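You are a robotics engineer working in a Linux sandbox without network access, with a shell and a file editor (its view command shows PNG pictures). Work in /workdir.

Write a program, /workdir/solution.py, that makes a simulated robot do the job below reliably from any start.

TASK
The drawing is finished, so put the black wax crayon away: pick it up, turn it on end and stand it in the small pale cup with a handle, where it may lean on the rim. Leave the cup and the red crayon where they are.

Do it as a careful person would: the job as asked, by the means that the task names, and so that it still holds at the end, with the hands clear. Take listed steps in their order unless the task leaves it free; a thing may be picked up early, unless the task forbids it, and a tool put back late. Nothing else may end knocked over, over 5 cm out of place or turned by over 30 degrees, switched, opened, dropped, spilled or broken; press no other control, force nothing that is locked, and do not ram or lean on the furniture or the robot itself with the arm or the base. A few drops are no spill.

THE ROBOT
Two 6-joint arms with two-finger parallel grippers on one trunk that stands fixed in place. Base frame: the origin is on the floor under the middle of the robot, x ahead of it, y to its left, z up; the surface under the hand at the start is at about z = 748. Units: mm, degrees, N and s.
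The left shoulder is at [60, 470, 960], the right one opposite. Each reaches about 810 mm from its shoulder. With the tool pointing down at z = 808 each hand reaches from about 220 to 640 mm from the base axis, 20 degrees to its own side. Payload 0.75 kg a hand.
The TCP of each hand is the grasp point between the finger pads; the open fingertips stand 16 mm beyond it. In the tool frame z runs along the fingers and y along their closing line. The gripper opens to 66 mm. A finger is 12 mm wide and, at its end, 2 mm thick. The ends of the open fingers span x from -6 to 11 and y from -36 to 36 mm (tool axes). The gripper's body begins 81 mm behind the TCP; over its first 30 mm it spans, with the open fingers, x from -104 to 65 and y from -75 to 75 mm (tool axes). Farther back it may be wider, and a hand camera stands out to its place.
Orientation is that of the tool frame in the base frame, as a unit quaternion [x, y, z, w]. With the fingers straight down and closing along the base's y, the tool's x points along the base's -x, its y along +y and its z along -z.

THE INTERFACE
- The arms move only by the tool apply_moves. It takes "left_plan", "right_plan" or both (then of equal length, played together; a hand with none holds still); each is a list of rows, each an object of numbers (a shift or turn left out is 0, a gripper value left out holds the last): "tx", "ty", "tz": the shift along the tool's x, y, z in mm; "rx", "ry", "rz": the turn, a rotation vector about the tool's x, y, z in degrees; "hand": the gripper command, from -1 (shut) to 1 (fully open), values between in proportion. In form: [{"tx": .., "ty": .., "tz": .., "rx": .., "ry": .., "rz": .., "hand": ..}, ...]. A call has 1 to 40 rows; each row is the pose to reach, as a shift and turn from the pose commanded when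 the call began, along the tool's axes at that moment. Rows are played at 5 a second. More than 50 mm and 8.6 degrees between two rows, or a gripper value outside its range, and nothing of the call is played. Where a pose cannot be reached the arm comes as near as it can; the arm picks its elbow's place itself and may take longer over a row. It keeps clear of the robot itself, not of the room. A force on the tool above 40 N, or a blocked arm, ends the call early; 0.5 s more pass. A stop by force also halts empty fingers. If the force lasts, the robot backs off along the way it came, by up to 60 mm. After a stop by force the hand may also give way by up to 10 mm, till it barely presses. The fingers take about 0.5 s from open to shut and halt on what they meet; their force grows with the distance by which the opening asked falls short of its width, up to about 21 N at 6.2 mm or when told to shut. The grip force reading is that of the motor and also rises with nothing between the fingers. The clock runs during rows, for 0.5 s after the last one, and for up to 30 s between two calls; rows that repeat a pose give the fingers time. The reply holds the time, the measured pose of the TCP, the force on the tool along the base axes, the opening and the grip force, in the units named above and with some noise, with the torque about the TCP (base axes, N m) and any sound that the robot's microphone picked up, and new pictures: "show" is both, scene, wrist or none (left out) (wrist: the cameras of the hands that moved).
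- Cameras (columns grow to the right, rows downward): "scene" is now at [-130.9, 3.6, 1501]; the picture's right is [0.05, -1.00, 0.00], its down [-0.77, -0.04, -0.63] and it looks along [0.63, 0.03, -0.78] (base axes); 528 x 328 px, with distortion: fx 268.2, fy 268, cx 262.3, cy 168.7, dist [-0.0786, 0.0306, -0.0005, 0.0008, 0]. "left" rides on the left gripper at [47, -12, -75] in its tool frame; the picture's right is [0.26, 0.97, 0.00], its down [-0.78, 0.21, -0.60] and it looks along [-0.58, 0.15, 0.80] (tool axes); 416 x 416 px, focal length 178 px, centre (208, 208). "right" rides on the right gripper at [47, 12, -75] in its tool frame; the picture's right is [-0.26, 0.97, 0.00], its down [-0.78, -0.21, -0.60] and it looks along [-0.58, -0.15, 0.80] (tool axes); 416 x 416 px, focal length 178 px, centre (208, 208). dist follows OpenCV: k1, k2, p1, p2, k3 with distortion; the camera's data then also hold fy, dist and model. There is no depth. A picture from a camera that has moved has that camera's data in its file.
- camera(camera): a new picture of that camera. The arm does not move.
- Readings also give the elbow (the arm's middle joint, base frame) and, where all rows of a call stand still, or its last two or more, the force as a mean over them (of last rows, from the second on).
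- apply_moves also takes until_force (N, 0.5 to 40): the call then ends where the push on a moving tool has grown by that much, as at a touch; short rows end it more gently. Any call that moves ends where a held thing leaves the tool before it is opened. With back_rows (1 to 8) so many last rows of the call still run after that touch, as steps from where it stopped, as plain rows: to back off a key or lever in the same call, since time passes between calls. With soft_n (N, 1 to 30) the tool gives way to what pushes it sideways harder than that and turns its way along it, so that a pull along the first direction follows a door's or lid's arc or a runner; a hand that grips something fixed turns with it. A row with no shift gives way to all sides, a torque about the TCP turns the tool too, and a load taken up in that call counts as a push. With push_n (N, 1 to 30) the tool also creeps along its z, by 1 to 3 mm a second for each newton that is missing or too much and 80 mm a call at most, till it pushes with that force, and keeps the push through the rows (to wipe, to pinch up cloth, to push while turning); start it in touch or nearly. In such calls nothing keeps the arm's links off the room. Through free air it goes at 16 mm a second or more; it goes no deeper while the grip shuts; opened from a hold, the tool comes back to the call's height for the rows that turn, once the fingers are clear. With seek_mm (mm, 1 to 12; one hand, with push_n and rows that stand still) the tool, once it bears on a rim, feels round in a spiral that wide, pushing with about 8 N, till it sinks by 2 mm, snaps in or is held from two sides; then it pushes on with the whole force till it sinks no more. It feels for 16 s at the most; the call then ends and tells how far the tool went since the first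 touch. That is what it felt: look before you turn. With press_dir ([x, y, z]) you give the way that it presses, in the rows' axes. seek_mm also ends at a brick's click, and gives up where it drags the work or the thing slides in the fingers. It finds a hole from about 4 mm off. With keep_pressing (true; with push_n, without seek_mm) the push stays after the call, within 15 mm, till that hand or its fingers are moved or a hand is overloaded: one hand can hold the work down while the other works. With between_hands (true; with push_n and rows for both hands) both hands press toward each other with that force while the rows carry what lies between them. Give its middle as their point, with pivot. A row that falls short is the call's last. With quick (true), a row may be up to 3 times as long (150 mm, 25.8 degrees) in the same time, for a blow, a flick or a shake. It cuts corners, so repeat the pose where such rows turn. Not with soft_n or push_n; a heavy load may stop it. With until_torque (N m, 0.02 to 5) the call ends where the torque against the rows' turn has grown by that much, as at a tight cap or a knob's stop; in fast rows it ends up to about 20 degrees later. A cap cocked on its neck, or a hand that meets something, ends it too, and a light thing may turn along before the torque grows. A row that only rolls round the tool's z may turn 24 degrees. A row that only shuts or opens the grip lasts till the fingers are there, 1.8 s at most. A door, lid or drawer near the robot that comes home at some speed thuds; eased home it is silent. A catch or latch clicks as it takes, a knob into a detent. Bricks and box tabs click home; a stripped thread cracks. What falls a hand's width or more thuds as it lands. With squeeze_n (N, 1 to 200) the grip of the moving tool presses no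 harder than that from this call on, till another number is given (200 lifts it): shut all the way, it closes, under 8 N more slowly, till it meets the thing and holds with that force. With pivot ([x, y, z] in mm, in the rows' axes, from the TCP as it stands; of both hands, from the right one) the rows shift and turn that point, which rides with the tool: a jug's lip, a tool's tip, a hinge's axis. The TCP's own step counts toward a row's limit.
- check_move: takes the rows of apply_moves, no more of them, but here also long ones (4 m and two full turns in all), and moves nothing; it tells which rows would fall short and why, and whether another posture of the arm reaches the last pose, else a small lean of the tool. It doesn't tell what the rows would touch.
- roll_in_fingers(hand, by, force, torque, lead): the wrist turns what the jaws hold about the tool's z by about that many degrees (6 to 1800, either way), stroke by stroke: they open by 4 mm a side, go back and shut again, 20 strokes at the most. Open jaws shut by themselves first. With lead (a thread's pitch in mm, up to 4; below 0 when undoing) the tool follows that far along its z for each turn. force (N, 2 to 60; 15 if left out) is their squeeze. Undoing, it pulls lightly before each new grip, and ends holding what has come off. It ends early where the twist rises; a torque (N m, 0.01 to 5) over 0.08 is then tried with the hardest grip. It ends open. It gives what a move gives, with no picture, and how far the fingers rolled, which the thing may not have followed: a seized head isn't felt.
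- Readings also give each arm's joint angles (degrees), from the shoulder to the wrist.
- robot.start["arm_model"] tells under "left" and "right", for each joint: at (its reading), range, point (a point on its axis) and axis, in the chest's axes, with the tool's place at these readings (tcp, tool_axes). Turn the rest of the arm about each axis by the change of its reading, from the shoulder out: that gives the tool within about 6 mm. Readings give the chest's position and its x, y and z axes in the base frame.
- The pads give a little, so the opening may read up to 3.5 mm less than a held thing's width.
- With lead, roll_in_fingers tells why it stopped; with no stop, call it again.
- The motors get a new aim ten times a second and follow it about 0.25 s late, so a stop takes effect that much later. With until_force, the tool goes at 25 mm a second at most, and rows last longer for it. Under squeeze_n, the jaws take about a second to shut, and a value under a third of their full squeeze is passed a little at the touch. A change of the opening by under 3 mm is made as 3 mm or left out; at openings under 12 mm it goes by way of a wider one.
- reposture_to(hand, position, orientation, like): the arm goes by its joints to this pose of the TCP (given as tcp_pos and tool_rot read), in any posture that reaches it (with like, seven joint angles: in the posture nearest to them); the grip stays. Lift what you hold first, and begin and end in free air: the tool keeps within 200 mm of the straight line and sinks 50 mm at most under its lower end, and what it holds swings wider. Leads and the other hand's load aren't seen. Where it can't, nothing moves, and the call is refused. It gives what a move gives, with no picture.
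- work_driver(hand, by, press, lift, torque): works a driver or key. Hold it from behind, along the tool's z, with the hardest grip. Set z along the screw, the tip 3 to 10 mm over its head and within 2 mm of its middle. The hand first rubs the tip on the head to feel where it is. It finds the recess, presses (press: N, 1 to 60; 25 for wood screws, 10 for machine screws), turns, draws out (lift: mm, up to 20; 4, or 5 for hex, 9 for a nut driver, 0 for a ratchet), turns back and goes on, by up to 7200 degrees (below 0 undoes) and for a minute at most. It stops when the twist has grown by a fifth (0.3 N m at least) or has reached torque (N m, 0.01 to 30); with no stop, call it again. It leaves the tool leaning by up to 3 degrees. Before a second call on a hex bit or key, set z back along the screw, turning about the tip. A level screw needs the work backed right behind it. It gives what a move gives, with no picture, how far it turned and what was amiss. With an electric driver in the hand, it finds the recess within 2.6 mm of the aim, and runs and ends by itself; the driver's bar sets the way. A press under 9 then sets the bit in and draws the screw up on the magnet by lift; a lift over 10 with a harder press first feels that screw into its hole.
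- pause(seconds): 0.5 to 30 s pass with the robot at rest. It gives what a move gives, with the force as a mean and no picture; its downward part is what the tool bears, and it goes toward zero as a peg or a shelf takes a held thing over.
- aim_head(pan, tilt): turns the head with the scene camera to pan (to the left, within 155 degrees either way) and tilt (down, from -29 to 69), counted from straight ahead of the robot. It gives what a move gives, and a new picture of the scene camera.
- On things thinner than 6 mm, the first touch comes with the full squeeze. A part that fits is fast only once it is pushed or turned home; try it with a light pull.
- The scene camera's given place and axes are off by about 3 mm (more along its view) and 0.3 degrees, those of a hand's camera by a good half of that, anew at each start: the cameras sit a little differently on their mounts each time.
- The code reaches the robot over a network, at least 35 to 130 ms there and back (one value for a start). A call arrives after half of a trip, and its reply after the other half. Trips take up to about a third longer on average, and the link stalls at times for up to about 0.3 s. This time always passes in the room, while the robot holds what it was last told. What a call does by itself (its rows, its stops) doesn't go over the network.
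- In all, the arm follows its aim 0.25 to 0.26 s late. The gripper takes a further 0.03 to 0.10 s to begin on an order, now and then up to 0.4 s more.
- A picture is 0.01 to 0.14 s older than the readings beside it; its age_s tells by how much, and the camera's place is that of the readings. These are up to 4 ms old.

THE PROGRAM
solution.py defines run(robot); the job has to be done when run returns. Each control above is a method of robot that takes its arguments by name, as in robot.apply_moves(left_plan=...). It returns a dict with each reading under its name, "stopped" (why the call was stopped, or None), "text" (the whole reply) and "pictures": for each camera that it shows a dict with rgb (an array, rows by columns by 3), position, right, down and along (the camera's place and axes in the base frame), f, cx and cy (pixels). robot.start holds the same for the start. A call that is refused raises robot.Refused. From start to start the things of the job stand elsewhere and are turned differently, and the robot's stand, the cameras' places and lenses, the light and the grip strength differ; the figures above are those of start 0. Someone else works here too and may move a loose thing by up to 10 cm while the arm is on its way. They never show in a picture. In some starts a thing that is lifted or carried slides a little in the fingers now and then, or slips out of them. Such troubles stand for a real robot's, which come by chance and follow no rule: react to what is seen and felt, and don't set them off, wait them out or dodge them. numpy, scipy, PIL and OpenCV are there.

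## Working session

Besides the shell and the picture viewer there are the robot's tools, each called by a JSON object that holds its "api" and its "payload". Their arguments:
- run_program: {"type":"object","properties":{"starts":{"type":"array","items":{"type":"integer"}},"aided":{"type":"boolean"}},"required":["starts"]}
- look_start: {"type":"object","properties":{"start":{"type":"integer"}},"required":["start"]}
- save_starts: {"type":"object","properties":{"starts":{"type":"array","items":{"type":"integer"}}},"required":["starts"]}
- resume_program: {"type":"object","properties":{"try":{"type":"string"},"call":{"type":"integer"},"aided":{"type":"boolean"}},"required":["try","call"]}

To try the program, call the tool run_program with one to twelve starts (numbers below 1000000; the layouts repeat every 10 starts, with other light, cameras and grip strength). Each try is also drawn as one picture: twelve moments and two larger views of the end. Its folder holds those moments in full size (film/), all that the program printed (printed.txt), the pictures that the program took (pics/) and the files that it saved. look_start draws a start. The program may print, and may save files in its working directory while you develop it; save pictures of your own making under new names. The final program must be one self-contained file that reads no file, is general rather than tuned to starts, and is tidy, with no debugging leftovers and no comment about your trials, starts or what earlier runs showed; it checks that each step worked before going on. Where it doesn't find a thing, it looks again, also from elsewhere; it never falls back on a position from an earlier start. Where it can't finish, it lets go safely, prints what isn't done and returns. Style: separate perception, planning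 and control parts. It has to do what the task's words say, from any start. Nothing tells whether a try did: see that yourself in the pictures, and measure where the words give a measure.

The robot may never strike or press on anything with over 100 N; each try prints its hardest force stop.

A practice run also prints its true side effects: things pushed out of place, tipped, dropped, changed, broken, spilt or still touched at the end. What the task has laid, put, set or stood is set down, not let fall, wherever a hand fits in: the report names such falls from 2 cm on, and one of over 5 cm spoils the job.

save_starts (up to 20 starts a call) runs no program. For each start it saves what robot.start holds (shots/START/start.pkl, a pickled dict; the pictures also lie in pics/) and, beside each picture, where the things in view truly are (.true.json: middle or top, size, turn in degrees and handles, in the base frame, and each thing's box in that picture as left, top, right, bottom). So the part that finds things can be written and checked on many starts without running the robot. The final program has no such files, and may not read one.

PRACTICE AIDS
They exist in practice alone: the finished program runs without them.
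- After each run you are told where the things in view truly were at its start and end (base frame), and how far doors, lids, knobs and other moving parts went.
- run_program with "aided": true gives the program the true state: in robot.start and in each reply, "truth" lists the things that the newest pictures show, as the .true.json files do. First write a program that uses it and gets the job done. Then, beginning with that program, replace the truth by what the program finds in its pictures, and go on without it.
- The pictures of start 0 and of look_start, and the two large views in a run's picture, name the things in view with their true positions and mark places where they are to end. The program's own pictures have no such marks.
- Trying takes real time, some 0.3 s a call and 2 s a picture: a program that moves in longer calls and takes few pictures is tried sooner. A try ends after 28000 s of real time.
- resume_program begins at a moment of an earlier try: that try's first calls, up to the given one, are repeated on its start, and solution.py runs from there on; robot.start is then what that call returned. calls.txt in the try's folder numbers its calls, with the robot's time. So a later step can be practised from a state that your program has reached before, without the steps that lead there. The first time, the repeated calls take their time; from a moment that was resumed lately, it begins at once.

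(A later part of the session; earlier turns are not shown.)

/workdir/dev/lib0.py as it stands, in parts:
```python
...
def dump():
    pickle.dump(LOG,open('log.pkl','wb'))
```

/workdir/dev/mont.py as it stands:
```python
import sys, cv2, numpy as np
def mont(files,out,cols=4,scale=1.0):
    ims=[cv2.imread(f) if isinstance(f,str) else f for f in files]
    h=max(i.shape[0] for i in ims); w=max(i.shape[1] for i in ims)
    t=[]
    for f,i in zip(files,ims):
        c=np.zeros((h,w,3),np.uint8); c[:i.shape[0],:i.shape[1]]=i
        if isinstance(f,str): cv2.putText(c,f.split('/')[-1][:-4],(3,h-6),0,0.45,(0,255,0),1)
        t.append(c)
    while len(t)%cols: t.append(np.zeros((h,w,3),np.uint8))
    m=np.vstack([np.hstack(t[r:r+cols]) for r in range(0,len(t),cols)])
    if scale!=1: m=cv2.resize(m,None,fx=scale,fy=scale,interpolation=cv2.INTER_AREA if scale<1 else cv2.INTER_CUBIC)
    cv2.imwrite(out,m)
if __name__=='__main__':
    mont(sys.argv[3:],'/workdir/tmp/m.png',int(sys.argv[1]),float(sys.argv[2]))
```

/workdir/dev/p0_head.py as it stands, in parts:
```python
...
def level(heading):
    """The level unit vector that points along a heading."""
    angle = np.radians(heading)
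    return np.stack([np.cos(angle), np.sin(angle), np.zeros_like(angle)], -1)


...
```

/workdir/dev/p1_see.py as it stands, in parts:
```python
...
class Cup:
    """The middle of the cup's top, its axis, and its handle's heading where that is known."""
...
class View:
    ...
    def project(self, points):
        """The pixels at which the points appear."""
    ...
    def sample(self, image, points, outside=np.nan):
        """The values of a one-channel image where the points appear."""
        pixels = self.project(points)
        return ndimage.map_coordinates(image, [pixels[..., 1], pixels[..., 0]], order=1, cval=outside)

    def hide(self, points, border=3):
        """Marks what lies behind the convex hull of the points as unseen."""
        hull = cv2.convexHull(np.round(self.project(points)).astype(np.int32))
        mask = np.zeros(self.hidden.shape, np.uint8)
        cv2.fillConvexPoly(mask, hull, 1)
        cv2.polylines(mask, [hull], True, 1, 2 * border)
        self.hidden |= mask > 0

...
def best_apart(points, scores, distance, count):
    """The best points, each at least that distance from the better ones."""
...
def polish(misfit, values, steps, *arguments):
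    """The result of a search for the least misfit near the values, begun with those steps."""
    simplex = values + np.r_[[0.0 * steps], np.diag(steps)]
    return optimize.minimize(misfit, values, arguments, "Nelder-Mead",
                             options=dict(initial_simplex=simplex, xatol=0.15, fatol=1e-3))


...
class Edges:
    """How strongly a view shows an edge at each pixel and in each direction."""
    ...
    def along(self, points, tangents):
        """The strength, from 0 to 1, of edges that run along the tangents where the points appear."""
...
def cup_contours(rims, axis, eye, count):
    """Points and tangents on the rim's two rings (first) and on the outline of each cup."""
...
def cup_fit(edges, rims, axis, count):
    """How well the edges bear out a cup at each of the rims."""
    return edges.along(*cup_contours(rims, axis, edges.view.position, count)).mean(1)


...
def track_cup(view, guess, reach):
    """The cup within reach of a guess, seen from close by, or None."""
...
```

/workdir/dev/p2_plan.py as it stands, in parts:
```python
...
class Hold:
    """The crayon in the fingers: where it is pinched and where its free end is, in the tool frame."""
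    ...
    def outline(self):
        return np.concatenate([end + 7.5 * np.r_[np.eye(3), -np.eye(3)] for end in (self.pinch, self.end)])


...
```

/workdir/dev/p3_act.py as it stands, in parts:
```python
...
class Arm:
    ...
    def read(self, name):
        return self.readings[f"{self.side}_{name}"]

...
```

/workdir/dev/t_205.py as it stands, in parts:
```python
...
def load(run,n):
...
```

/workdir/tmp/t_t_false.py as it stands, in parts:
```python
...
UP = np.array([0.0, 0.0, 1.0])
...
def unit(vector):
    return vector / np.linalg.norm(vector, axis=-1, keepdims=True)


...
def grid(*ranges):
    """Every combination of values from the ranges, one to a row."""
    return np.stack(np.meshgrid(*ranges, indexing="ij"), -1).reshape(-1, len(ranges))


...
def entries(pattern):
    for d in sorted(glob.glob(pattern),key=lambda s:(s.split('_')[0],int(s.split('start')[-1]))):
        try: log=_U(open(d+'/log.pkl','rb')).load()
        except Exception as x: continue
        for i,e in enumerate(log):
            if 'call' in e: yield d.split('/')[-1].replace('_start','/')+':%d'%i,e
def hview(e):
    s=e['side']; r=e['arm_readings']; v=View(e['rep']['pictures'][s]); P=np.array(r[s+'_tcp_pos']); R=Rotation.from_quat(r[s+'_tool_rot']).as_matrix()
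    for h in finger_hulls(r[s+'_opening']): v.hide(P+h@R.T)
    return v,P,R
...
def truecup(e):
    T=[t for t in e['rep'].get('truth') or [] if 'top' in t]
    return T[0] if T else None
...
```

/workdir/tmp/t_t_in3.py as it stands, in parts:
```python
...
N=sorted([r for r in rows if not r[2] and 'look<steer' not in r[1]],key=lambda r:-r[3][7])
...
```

View /workdir/runs/030_start142/film.png

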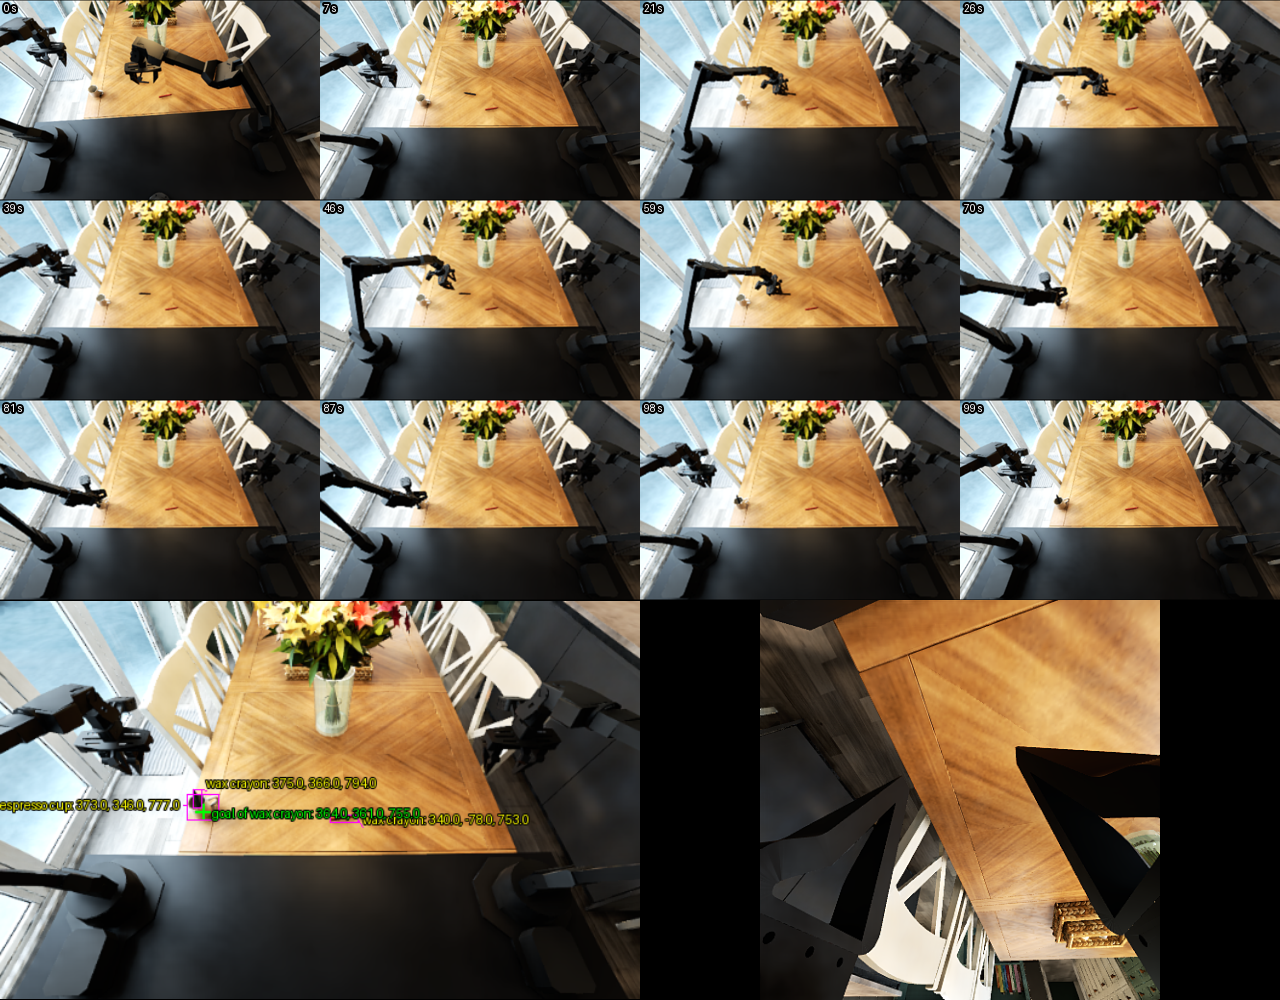

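View /workdir/runs/030_start144/film.png

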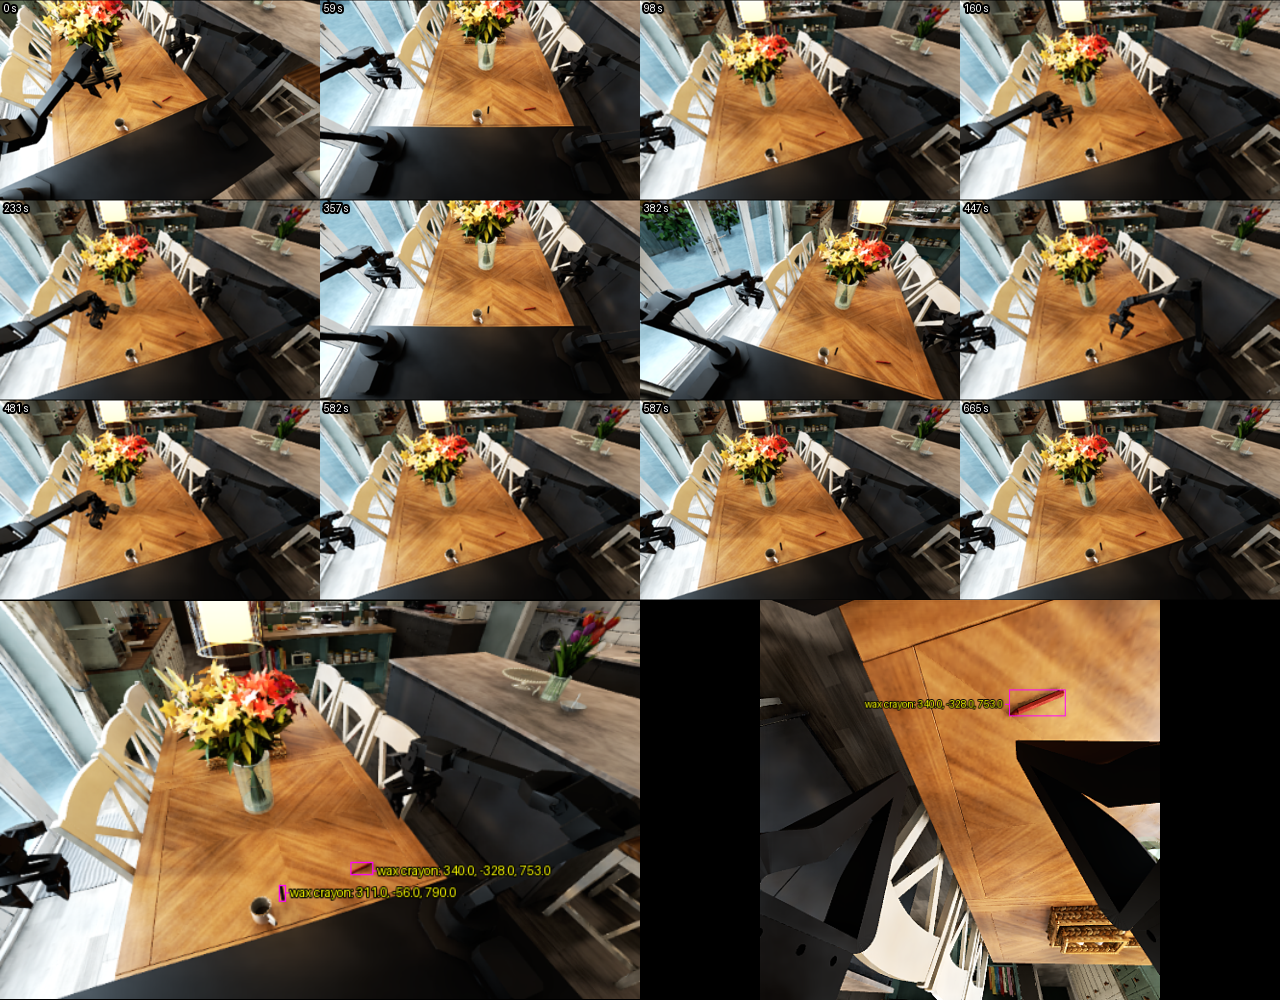

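```bash
cd /workdir && cat dev/mk.sh && cat dev/logs.py && sed -n 1,60p dev/t_cups.py && ls runs | wc -l && ls runs/030_start142 runs/030_start142/pics | head -60
```

```text
cd /workdir; h=$1; shift; cat dev/p0_head.py dev/p1_see.py dev/p2_plan.py dev/t_log.py dev/$h.py > tmp/t_$h.py; python3 tmp/t_$h.py "$@"
import pickle,glob,numpy as np
def shots(pattern,tags,cam='hand'):
    for d in sorted(glob.glob(pattern),key=lambda s:(s.split('_')[0],int(s.split('start')[-1]))):
        try: log=pickle.load(open(d+'/log.pkl','rb'))
        except Exception: continue
        for i,e in enumerate(log):
            if tags is None or e['tag'] in tags:
                c=e.get('side') if cam=='hand' else cam
                p=(e['rep'].get('pictures') or {}).get(c)
                if p is not None: yield d.split('/')[-1]+':%d:'%i+e['tag'],e,p
D=pickle.load(open('tmp/cups.pkl','rb')); S=[]
for d in D:
    if d['kind'] not in sys.argv[1:]: continue
    v=View(d['pic']); true=np.r_[d['cup'],806.]
    if 'hidden' in d: v.hidden=d['hidden']
    cups=find_cups(v); sc=np.array(DEBUG['find_cup'])*100
    if d['kind']=='scout':
        vis=(v.sample(v.hidden.astype(np.float32),true+30*level(np.arange(0,360,30.)),1.0)<0.5).mean()
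        tr=[(track_cup(v,c,25.),DEBUG['track'][:3]) for c in cups]
        print(d['n'],'vis %.1f'%vis,sc,[round(np.linalg.norm(c.rim-true)) for c in cups],[(round(np.linalg.norm(t.rim-true)),np.array(q)*100) for t,q in tr if t is not None]); continue
    err=np.linalg.norm(cups[0].rim-true) if cups else 999; S.append(sc)
    he=None if not cups or cups[0].handle is None else abs(wrap(cups[0].handle-d['yaw']))
    b,r=crayons_from_afar(v)
    if err>17 or sc[0]-sc[1]<7 or (he or 0)>20 or (d['kind']!='start' and (len(b)!=1-d['filled'] or len(r)!=1)): print(d['n'],d['kind'],round(err),sc,he,'black',len(b),'red',len(r))
if S: S=np.array(S); print(len(S),np.sort(S[:,0])[:8],np.sort(S[:,1])[-8:])
167
runs/030_start142:
calls.txt
film
film.png
log.pkl
pics
printed.txt
solution.py
trace.txt

runs/030_start142/pics:
000_left.json
000_left.png
000_right.json
000_right.png
000_scene.json
000_scene.png
006_scene.json
006_scene.png
011_left.json
011_left.png
013_left.json
013_left.png
015_left.json
015_left.png
028_left.json
028_left.png
037_scene.json
037_scene.png
041_left.json
041_left.png
043_left.json
043_left.png
045_left.json
045_left.png
057_left.json
057_left.png
061_left.json
061_left.png
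064_left.json
064_left.png
068_left.json
068_left.png
071_left.json
071_left.png
076_left.json
076_left.png
078_left.json
078_left.png
094_left.json
094_left.png
098_scene.json
098_scene.png
```

```bash
cd /workdir && cat dev/t_log.py && sed -n 1,80p dev/t_cup2.py
```

```text
import sys,time,pickle,glob; sys.path.insert(0,'dev')
from mont import mont
np.set_printoptions(precision=1,suppress=True,linewidth=200)
class _U(pickle.Unpickler):
    def find_class(s,m,n):
        try: return super().find_class(m,n)
        except Exception: return globals()[n]
def entries(pattern):
    for d in sorted(glob.glob(pattern),key=lambda s:(s.split('_')[0],int(s.split('start')[-1]))):
        try: log=_U(open(d+'/log.pkl','rb')).load()
        except Exception as x: continue
        for i,e in enumerate(log):
            if 'call' in e: yield d.split('/')[-1].replace('_start','/')+':%d'%i,e
def hview(e):
    s=e['side']; r=e['arm_readings']; v=View(e['rep']['pictures'][s]); P=np.array(r[s+'_tcp_pos']); R=Rotation.from_quat(r[s+'_tool_rot']).as_matrix()
    for h in finger_hulls(r[s+'_opening']): v.hide(P+h@R.T)
    return v,P,R
def draw(v,n=''):
    im=(v.rgb[:,:,::-1]*255).astype(np.uint8).copy()
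    cs,_=cv2.findContours(v.hidden.astype(np.uint8),cv2.RETR_LIST,cv2.CHAIN_APPROX_NONE); cv2.drawContours(im,cs,-1,(255,255,0),1)
    cv2.putText(im,n,(5,im.shape[0]-6),0,0.5,(0,255,255),1)
    return im
def black(e):
    T=[t for t in e['rep'].get('truth') or [] if t['name']=='wax crayon' and not (t['yaw']==-170 and t['tilt']==0)]
    return T[0] if T else None
def truecup(e):
    T=[t for t in e['rep'].get('truth') or [] if 'top' in t]
    return T[0] if T else None
DEBUG={}
ims=[]
want=['8:23:survey','8:24:over','10:19:survey','10:20:over','7:15:over','2:14:in1','12:20:in3','1:16:in2']
for n,e,p in shots('runs/004_*',['lift','survey','over','in1','in2','in3','back']):
    v,P,R=handview(e,p)
    if e['tag']=='lift': tilt=e['cmd'][4]; cup=None; continue
    T=[t for t in e['rep']['truth'] if 'top' in t]
    if T: true=np.array([*T[0]['top'][:2],806.])
    if n[9:] not in want: continue
    h=Hold.expected(tilt)
    pin=pinch_point(tilt)
    pts=np.array([pin+d*h.direction+o for d in (-14,72) for o in np.r_[np.eye(3),-np.eye(3)]*6.5])
    v.hide(P+pts@R.T,2)
    got=track_cup(v,Cup(true,UP),45 if e['tag']=='survey' else 20)
    im=cv2.resize((v.rgb[:,:,::-1]*255).astype(np.uint8),None,fx=3,fy=3,interpolation=cv2.INTER_CUBIC)
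    pts,_=cup_contours(got.rim[None],got.axis,v.position,48)
    q=v.project(pts[0])
    for x,y in np.round(q*3+1).astype(int): cv2.circle(im,(int(x),int(y)),1,(0,255,0),-1)
    c=(q[:96].mean(0)*3).astype(int); x0=np.clip(c[0]-240,0,1248-480); y0=np.clip(c[1]-300,0,1248-480)
    im=im[y0:y0+480,x0:x0+480].copy(); cv2.putText(im,n[9:],(5,470),0,0.6,(0,255,255),1); ims.append(im)
mont(ims,'tmp/m.png',4)
```

```bash
cd /workdir && python3 -c "
from PIL import Image
ims=[Image.open('runs/030_start142/pics/%s_left.png'%n).resize((624,624),Image.LANCZOS) for n in ('061','064','068','071')]
o=Image.new('RGB',(1248,1248))
for i,m in enumerate(ims): o.paste(m,(624*(i%2),624*(i//2)))
o.save('tmp/v142.png')"
```

```text
(no output)
```

View /workdir/tmp/v142.png

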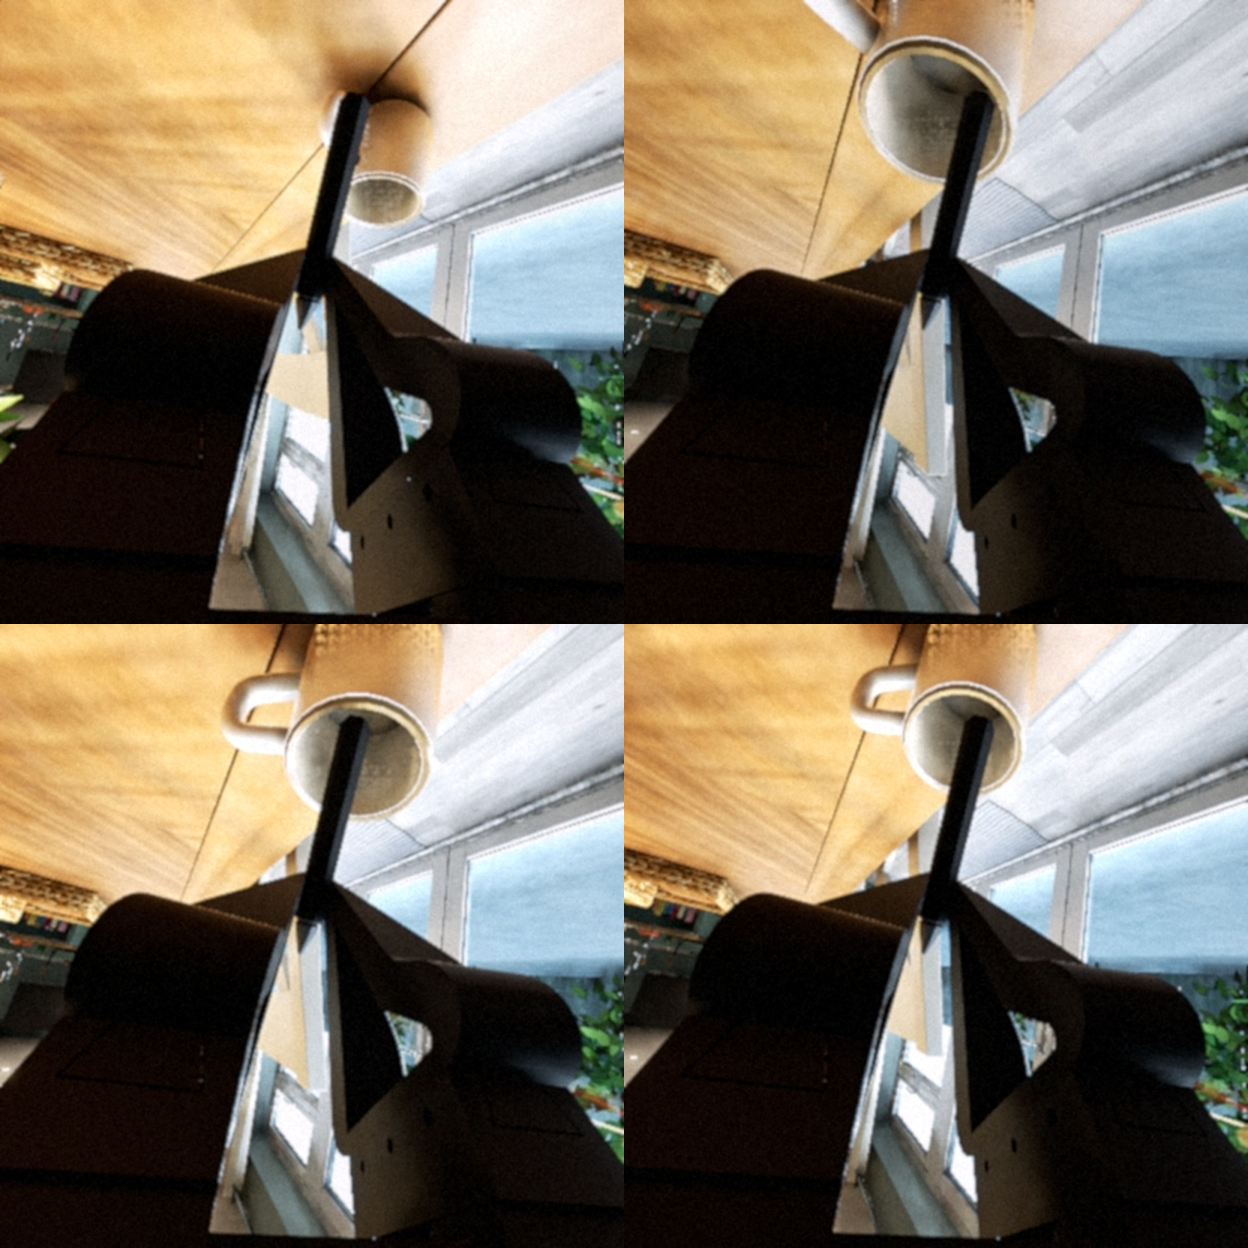

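```bash
cd /workdir && cat > dev/t_afar0.py <<'EOF'
D=[]
prev=None
for pat in ('runs/01[3-9]_*','runs/02*','runs/03*'):
  for n,e in entries(pat):
    if e['call']=='camera' and e.get('hold') and 'arm_readings' in e and ('steer_into_cup' in e['tag'] or 'stand_in_cup' in e['tag']):
        s=e['side']
        D.append(dict(n=n,tag=e['tag'],stage=e.get('stage'),side=s,cup=e.get('cup'),hold=e['hold'],true=truecup(e),aim=e['aim'],
              arm_readings={k:e['arm_readings'][k] for k in (s+'_tcp_pos',s+'_tool_rot',s+'_opening')},rep=dict(pictures={s:e['rep']['pictures'][s]})))
pickle.dump(D,open('tmp/steer.pkl','wb'))
import collections
print(len(D),collections.Counter((d['tag'].split('<deliver')[0],d['stage']) for d in D))
EOF
time sh dev/mk.sh t_afar0
```

```text
455 Counter({('look<steer_into_cup<steer_into_cup', None): 75, ('look<steer_into_cup', 3): 50, ('look<steer_into_cup', None): 40, ('look<steer_into_cup', 1): 38, ('look<steer_into_cup', 2): 37, ('look<steer_into_cup<steer_into_cup', 1): 34, ('look<steer_into_cup', 4): 34, ('look<steer_into_cup<steer_into_cup', 2): 28, ('look<settle_at<steer_into_cup<steer_into_cup', 'beside'): 28, ('look<steer_into_cup<steer_into_cup', 3): 24, ('look<steer_into_cup<steer_into_cup', 4): 21, ('look<settle_at<steer_into_cup<steer_into_cup', 'inside'): 17, ('look<settle_at<steer_into_cup<steer_into_cup', 'deep'): 16, ('look<settle_at<steer_into_cup', 'beside'): 5, ('look<settle_at<steer_into_cup', 'inside'): 4, ('look<settle_at<steer_into_cup', 'deep'): 4})
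real	0m4.481s
user	0m1.799s
sys	0m2.028s
```

```bash
cd /workdir && cat > dev/t_afar.py <<'EOF'
D=pickle.load(open('tmp/steer.pkl','rb'))
def hv(d):
    v,P,R=hview(d); h=Hold(*d['hold']); v.hide(P+h.outline()@R.T,2); return v
rng=np.random.default_rng(int(sys.argv[1]) if len(sys.argv)>1 else 0)
E=[]
for i,d in enumerate(D):
    if d['stage'] is not None or d['true'] is None: continue
    true=np.r_[d['true']['top'][:2],806.]
    v=hv(d); got=track_cup(v,Cup(true+np.r_[rng.normal(0,3,2),0],UP),45.)
    if got is None: print(d['n'],'NONE'); continue
    ray=unit(true-v.position); e=got.rim-true
    E.append(np.r_[e,e@ray,np.linalg.norm(e-(e@ray)*ray)])
    if abs(e@ray)>12 or abs(e[2])>12: print(d['n'],e,'depth %.0f'%(e@ray),'dist %.0f'%np.linalg.norm(true-v.position),got.axis*100)
E=np.array(E); print(len(E),'mean',E.mean(0),'sd',E.std(0),'min',E.min(0),'max',E.max(0))
EOF
time sh dev/mk.sh t_afar; ls runs | cut -c1-3 | uniq -c | tr '\n' ' '; ls runs/*/log.pkl | wc -l
```

```text
013/54:26 [12.4 -3.5 12.9] depth -12 dist 202 [  1.1   0.3 100. ]
017/39:28 [  5.3 -24.4   1.3] depth -12 dist 188 [  0.7  -1.5 100. ]
017/55:24 [13.3 -3.1 12.7] depth -4 dist 181 [-4.5  6.5 99.7]
017/62:41 [64.5 36.9 38.9] depth 27 dist 446 [ 2.7 13.  99.1]
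017/62:189 NONE
020/62:27 [ 7.7  4.4 13.3] depth -9 dist 200 [-5.2 -0.8 99.9]
020/104:33 [14.8 -4.5 12.4] depth -14 dist 196 [  2.4  -1.2 100. ]
020/109:37 [24.2 -6.9 -9. ] depth 15 dist 179 [-4.  -6.2 99.7]
021/46:36 [-17.7  -7.7 -22.9] depth 19 dist 183 [ 4.1 -5.9 99.7]
021/48:41 [ 8.7 13.9 -2.5] depth 16 dist 187 [-3.2 -7.6 99.7]
021/54:27 [12.3 -7.3 12.8] depth -15 dist 198 [ -2.   -2.4 100. ]
021/59:103 NONE
021/59:109 NONE
021/59:116 NONE
021/59:124 [-43.6 -10.6   0.9] depth 33 dist 125 [ 9.3  5.8 99.4]
021/59:132 NONE
021/59:146 NONE
021/59:159 NONE
021/59:175 NONE
021/59:189 NONE
021/59:203 NONE
022/59:51 [ 4.9 -0.6 15.7] depth -11 dist 175 [ 3.1  2.2 99.9]
023/115:24 [ 8.3  1.5 12.7] depth -10 dist 173 [-0.   3.7 99.9]
024/120:60 [-4.  23.  -0.7] depth 12 dist 183 [-2.6 -9.  99.6]
024/125:164 [ 47.4  11.9 -12.2] depth 45 dist 192 [-11.7  -2.3  99.3]
024/126:25 [ 28.8   7.6 -17. ] depth 32 dist 188 [ -1.2  -0.9 100. ]
025/123:35 [ 6.1 -0.7 15.4] depth -11 dist 201 [  1.5  -0.7 100. ]
030/135:84 [11.2  2.8 14.8] depth -12 dist 196 [-0.2  4.5 99.9]
030/139:83 [ 3.9 -7.1 14.5] depth -3 dist 177 [ 5.4  5.4 99.7]
030/142:51 [ 21.7  37.8 -28.2] depth 49 dist 197 [-5.4 -2.5 99.8]
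105 mean [ 6.1 -2.2  3.7 -0.6 13.4] sd [12.  11.4  8.5 11.1 10. ] min [-43.6 -41.4 -28.2 -15.2   0.9] max [64.5 37.8 38.9 49.1 79.6]
      1 002       3 003      12 004       1 005       1 006       1 009      12 010      12 011      12 012      12 013       1 014       1 015       1 016      12 017      12 019      12 020      12 021       1 022      10 023      12 024       1 025       1 026       1 027      12 028       1 029      10 030 152
real	1m41.350s
user	1m36.263s
sys	0m4.931s
```

```bash
cd /workdir && cat > dev/t_afar2.py <<'EOF'
D=pickle.load(open('tmp/steer.pkl','rb'))
def hv(d):
    v,P,R=hview(d); h=Hold(*d['hold']); v.hide(P+h.outline()@R.T,2); return v
ims=[]
def show(v,got,n,c0):
    k=5
    im=cv2.resize((v.rgb[:,:,::-1]*255).astype(np.uint8),None,fx=k,fy=k,interpolation=cv2.INTER_CUBIC)
    pts,_=cup_contours(got.rim[None],got.axis,v.position,48)
    q=v.project(pts[0])
    for x,y in np.round(q*k+(k-1)/2).astype(int): cv2.circle(im,(int(x),int(y)),1,(0,255,0),-1)
    c=(v.project(c0)*k).astype(int); x0=np.clip(c[0]-240,0,416*k-480); y0=np.clip(c[1]-330,0,416*k-480)
    im=im[y0:y0+480,x0:x0+480].copy(); cv2.putText(im,n,(5,470),0,0.6,(0,255,255),1); ims.append(im)
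for i,d in enumerate(D):
    if d['n'] not in ('024/125:164','024/126:25','030/142:51','021/46:36'): continue
    true=np.r_[d['true']['top'][:2],806.]
    v=hv(d); fine=Edges(v,0.8)
    for reach in (45.,12.):
        got=track_cup(v,Cup(true,UP),reach) or Cup(true,UP)
        s=cup_fit(fine,got.rim[None],got.axis,48)[0]
        print(d['n'],reach,got.rim-true,'%.3f'%s); show(v,got,d['n']+' %d %.3f'%(reach,s),true)
mont(ims,'tmp/m.png',4)
EOF
time sh dev/mk.sh t_afar2
```

```text
021/46:36 45.0 [-18.5 -12.3 -25.5] 0.380
021/46:36 12.0 [-17.3   2.2 -17.5] 0.371
024/125:164 45.0 [ 47.2  11.8 -12.1] 0.404
024/125:164 12.0 [23.2 -9.   3.5] 0.381
024/126:25 45.0 [ 27.5   6.7 -16.1] 0.392
024/126:25 12.0 [10.8 -4.9 -5.6] 0.383
030/142:51 45.0 [ 21.7  37.8 -28.3] 0.404
030/142:51 12.0 [-3.   8.3 -2.1] 0.375
real	0m7.735s
user	0m7.091s
sys	0m0.686s
```

View /workdir/tmp/m.png

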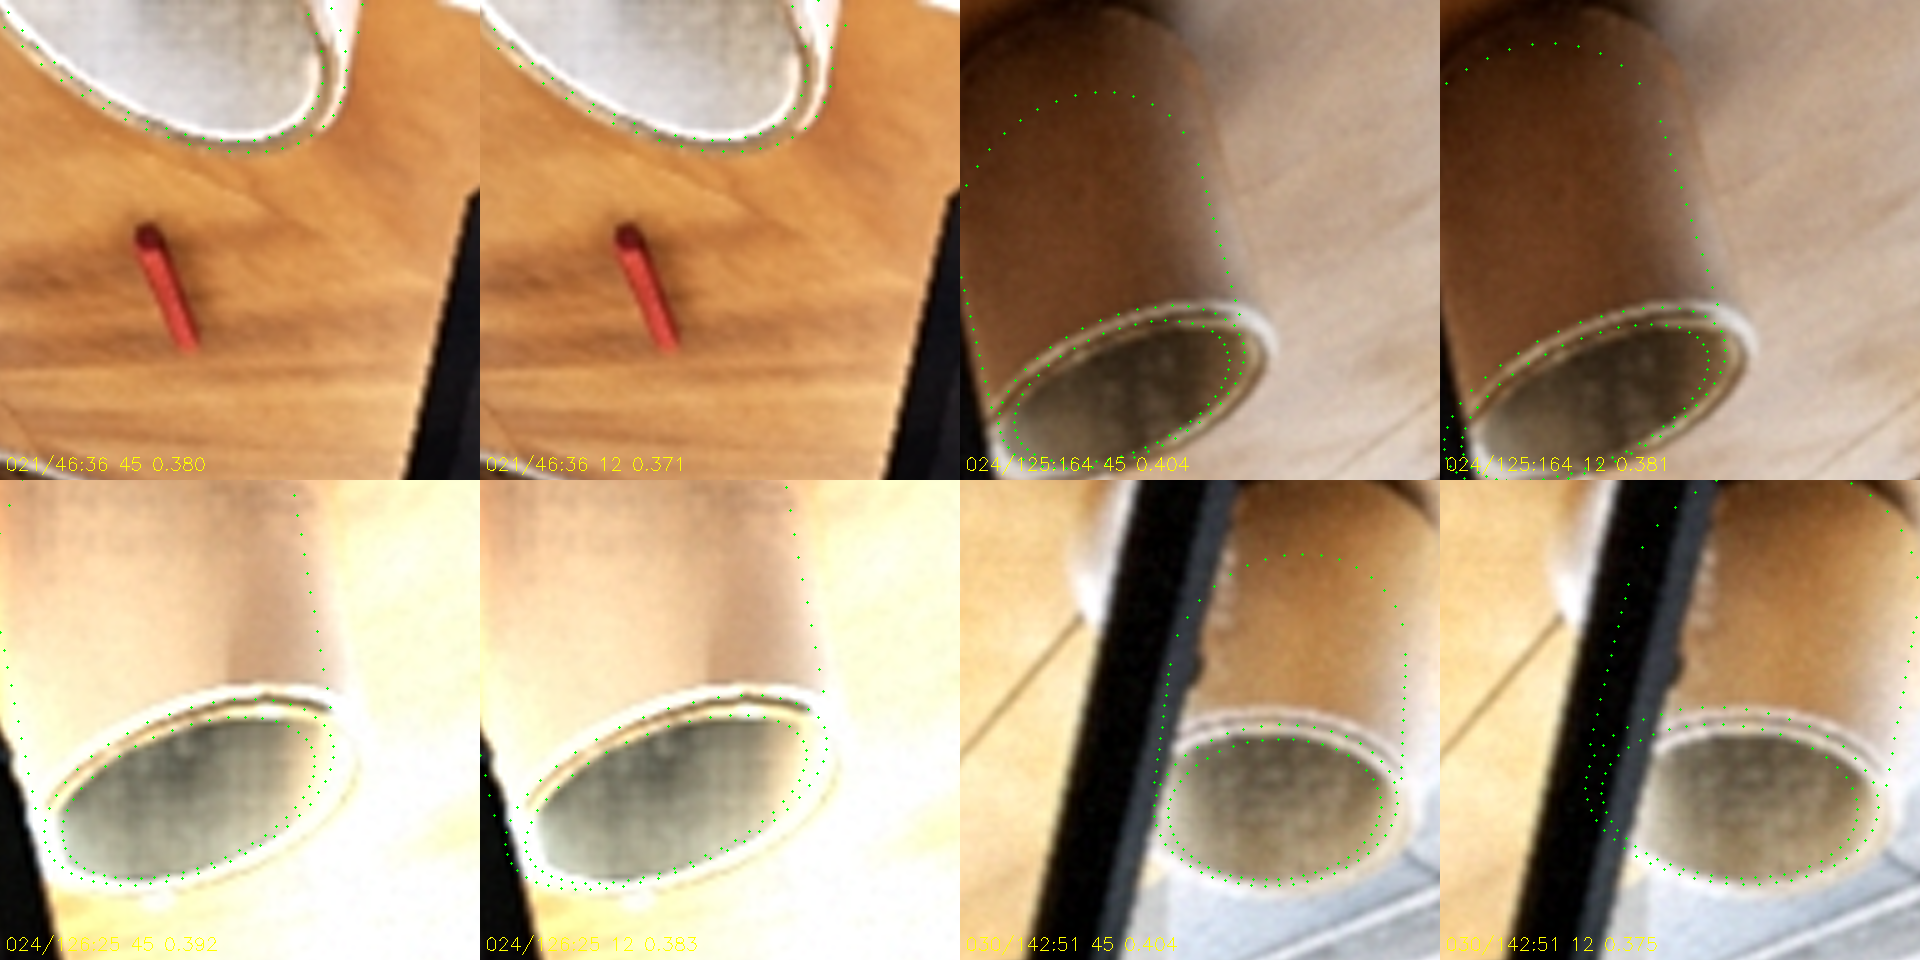

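```bash
cd /workdir && cat > dev/t_afar3.py <<'EOF'
D=pickle.load(open('tmp/steer.pkl','rb'))
def hv(d):
    v,P,R=hview(d); h=Hold(*d['hold']); v.hide(P+h.outline()@R.T,2); return v
def track2(view, guess, reach, ds, wout, edges, depthrange=0.6):
    toward = unit(guess.rim - view.position)
    distance = np.linalg.norm(guess.rim - view.position)
    aside = unit(np.cross(toward, UP))
    step = 2.5 * distance / view.focal[0]
    sideways = np.arange(-reach, reach + step, step)
    offsets = grid(sideways, sideways, np.linspace(-depthrange, depthrange, 2 * int(reach / 10) + 3) * reach)
    rims = guess.rim + offsets @ np.array([aside, np.cross(aside, toward), toward])
    coarse, fine = edges
    def fitw(e,rims,axis,count):
        s=e.along(*cup_contours(rims, axis, e.view.position, count))
        w=np.ones(s.shape[1]); w[2*count:]=wout
        return s@w/w.sum()
    def cup_at(values):
        return values[:3], unit(guess.axis + np.r_[values[3:], 0.0] / 40.0)
    def misfit(values, edges):
        rim, axis = cup_at(values)
        strayed = np.sum(np.square((rim - guess.rim) / reach)) + np.sum(np.square((axis - UP) / 0.1)) + ((rim-guess.rim)@toward/ds)**2
        return 0.006 * strayed - fitw(edges, rim[None], axis, 48)[0]
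    fits = []
    for rim in best_apart(rims, fitw(coarse, rims, guess.axis, 16)-0.006*(offsets[:,2]/ds)**2, 6.0, 5):
        values = np.r_[rim, 0.0, 0.0]
        for edges, size in ((coarse, 3.0), (fine, 1.5)):
            fit = polish(misfit, values, np.full(5, size), edges)
            values = fit.x
        fits.append(fit)
    rim, axis = cup_at(min(fits, key=lambda fit: fit.fun).x)
    points, tangents = (part[0, :96] for part in cup_contours(rim[None], axis, view.position, 48))
    seen = view.sample(view.hidden.astype(np.float32), points, 1.0) < 0.5
    support = fine.along(points, tangents)[seen]
    ok=not(seen.mean() < 0.3 or support.mean() < 0.36 or np.quantile(support, 0.25) < 0.2)
    return replace(guess, rim=rim, axis=axis),ok
variants=eval(sys.argv[1])
R={k:[] for k in variants}; N=[]
rng=np.random.default_rng(0)
for i,d in enumerate(D):
    if d['stage'] is not None or d['true'] is None or d['n'].startswith(('021/59','017/62')): continue
    true=np.r_[d['true']['top'][:2],806.]
    v=hv(d); ed=Edges(v,2.0),Edges(v,0.8); g=Cup(true+np.r_[rng.normal(0,3,2),0],UP); ray=unit(true-v.position); N.append(d['n'])
    for k in variants:
        got,ok=track2(v,g,45.,*k,ed); e=got.rim-true; R[k].append(np.r_[e,e@ray,ok])
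for k,E in R.items():
    E=np.array(E); o=np.argsort(-E[:,3])[:5]
    print(k,'n',len(E),'ok',E[:,4].sum(),'depth mean %.1f sd %.1f min %.0f'%(E[:,3].mean(),E[:,3].std(),E[:,3].min()),'z sd %.1f min %.0f'%(E[:,2].std(),E[:,2].min()),[(N[j],round(E[j,3])) for j in o],[N[j] for j in np.flatnonzero(E[:,4]==0)])
EOF
(time sh dev/mk.sh t_afar3 "[(1e3,1),(15,1),(1e3,2.5),(20,2.5),(15,2.5)]") 2>&1
```

```text
(1000.0, 1) n 102 ok 102.0 depth mean -1.3 sd 9.4 min -15 z sd 7.6 min -28 [('030/142:51', 48), ('024/126:25', 32), ('021/46:36', 22), ('021/48:41', 19), ('020/109:37', 15)] []
(15, 1) n 102 ok 102.0 depth mean -2.0 sd 6.2 min -14 z sd 6.3 min -17 [('024/126:25', 17), ('024/120:60', 12), ('017/56:28', 11), ('024/129:27', 10), ('024/125:23', 9)] []
(1000.0, 2.5) n 102 ok 102.0 depth mean -2.8 sd 7.5 min -30 z sd 6.6 min -24 [('021/46:36', 22), ('024/125:23', 19), ('024/120:60', 13), ('021/48:41', 12), ('030/140:28', 11)] []
(20, 2.5) n 102 ok 102.0 depth mean -2.2 sd 6.4 min -14 z sd 6.5 min -24 [('021/46:36', 21), ('024/125:23', 19), ('024/120:60', 12), ('030/140:28', 10), ('020/103:38', 9)] []
(15, 2.5) n 102 ok 102.0 depth mean -2.3 sd 5.8 min -14 z sd 6.4 min -18 [('024/120:60', 12), ('021/46:36', 9), ('024/129:27', 9), ('024/126:25', 9), ('020/103:38', 9)] []

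real	6m22.459s
user	6m56.695s
sys	0m12.882s
```

```bash
cd /workdir && python3 - <<'EOF'
s=open('dev/t_afar3.py').read()
s=s.replace("reach, ds, wout, edges","reach, ds, zs, wout, edges")
s=s.replace("+ ((rim-guess.rim)@toward/ds)**2","+ ((rim-guess.rim)@toward/ds)**2+((rim-guess.rim)[2]/zs)**2")
s=s.replace("-0.006*(offsets[:,2]/ds)**2","-0.006*((offsets[:,2]/ds)**2+((rims-guess.rim)[:,2]/zs)**2)")
s=s.replace("g=Cup(true+np.r_[rng.normal(0,3,2),0],UP)","g=Cup(true+np.r_[rng.normal(0,3,2),0]+float(sys.argv[2])*level(rng.uniform(0,360)),UP)")
s=s.replace("'z sd %.1f min %.0f'%(E[:,2].std(),E[:,2].min())","'z sd %.1f'%E[:,2].std(),np.sort(E[E[:,4]>0,2])[:4]")
open('dev/t_afar4.py','w').write(s)
EOF
cat dev/p0_head.py dev/p1_see.py dev/p2_plan.py dev/t_log.py dev/t_afar4.py > tmp/a4.py
export OMP_NUM_THREADS=1
(python3 tmp/a4.py "[(1e3,8,1),(25,10,1),(1e3,8,2),(25,10,2)]" 0 > tmp/a4_0.txt 2>&1 &
python3 tmp/a4.py "[(1e3,1e3,1),(15,1e3,1),(1e3,8,2),(25,10,2)]" 30 > tmp/a4_30.txt 2>&1; wait); cat tmp/a4_0.txt tmp/a4_30.txt
```

```text
(1000.0, 8, 1) n 102 ok 102.0 depth mean -0.3 sd 7.9 min -14 z sd 5.7 [-9.8 -9.5 -8.1 -7.3] [('024/125:164', 32), ('017/55:24', 23), ('021/48:41', 19), ('024/125:23', 19), ('024/126:25', 16)] []
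(25, 10, 1) n 102 ok 102.0 depth mean -1.1 sd 6.8 min -14 z sd 5.8 [-11.1 -10.   -9.4  -7.3] [('017/55:24', 23), ('024/126:25', 16), ('021/48:41', 14), ('024/125:164', 12), ('024/120:60', 11)] []
(1000.0, 8, 2) n 102 ok 102.0 depth mean -1.4 sd 6.6 min -14 z sd 5.5 [-10.8  -8.1  -7.2  -6.9] [('017/55:24', 24), ('024/125:23', 17), ('024/122:30', 14), ('024/120:60', 13), ('024/125:164', 12)] []
(25, 10, 2) n 102 ok 102.0 depth mean -1.7 sd 6.1 min -14 z sd 5.9 [-14.7  -8.9  -7.4  -6.8] [('024/125:23', 19), ('024/120:60', 13), ('017/55:24', 12), ('021/48:41', 11), ('030/140:28', 9)] []
(1000.0, 1000.0, 1) n 102 ok 101.0 depth mean -1.1 sd 10.3 min -22 z sd 7.5 [-33.  -11.9 -10.4 -10. ] [('024/125:164', 44), ('021/46:36', 42), ('017/55:24', 23), ('017/56:28', 18), ('013/49:50', 18)] ['017/53:36']
(15, 1000.0, 1) n 102 ok 101.0 depth mean -0.5 sd 10.0 min -24 z sd 7.1 [-23.  -16.7 -11.4  -8.7] [('024/125:164', 34), ('017/50:25', 21), ('013/49:50', 20), ('021/48:41', 20), ('020/72:34', 20)] ['017/53:36']
(1000.0, 8, 2) n 102 ok 101.0 depth mean -1.6 sd 6.8 min -21 z sd 5.5 [-10.9  -8.2  -7.   -6.6] [('017/55:24', 22), ('024/125:23', 20), ('024/120:60', 13), ('024/125:164', 12), ('021/48:41', 11)] ['017/53:36']
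(25, 10, 2) n 102 ok 101.0 depth mean -1.6 sd 7.6 min -22 z sd 6.0 [-16.8  -8.8  -7.2  -6.9] [('024/125:164', 33), ('024/125:23', 19), ('030/135:28', 18), ('020/72:34', 13), ('024/120:60', 13)] ['017/53:36']
```

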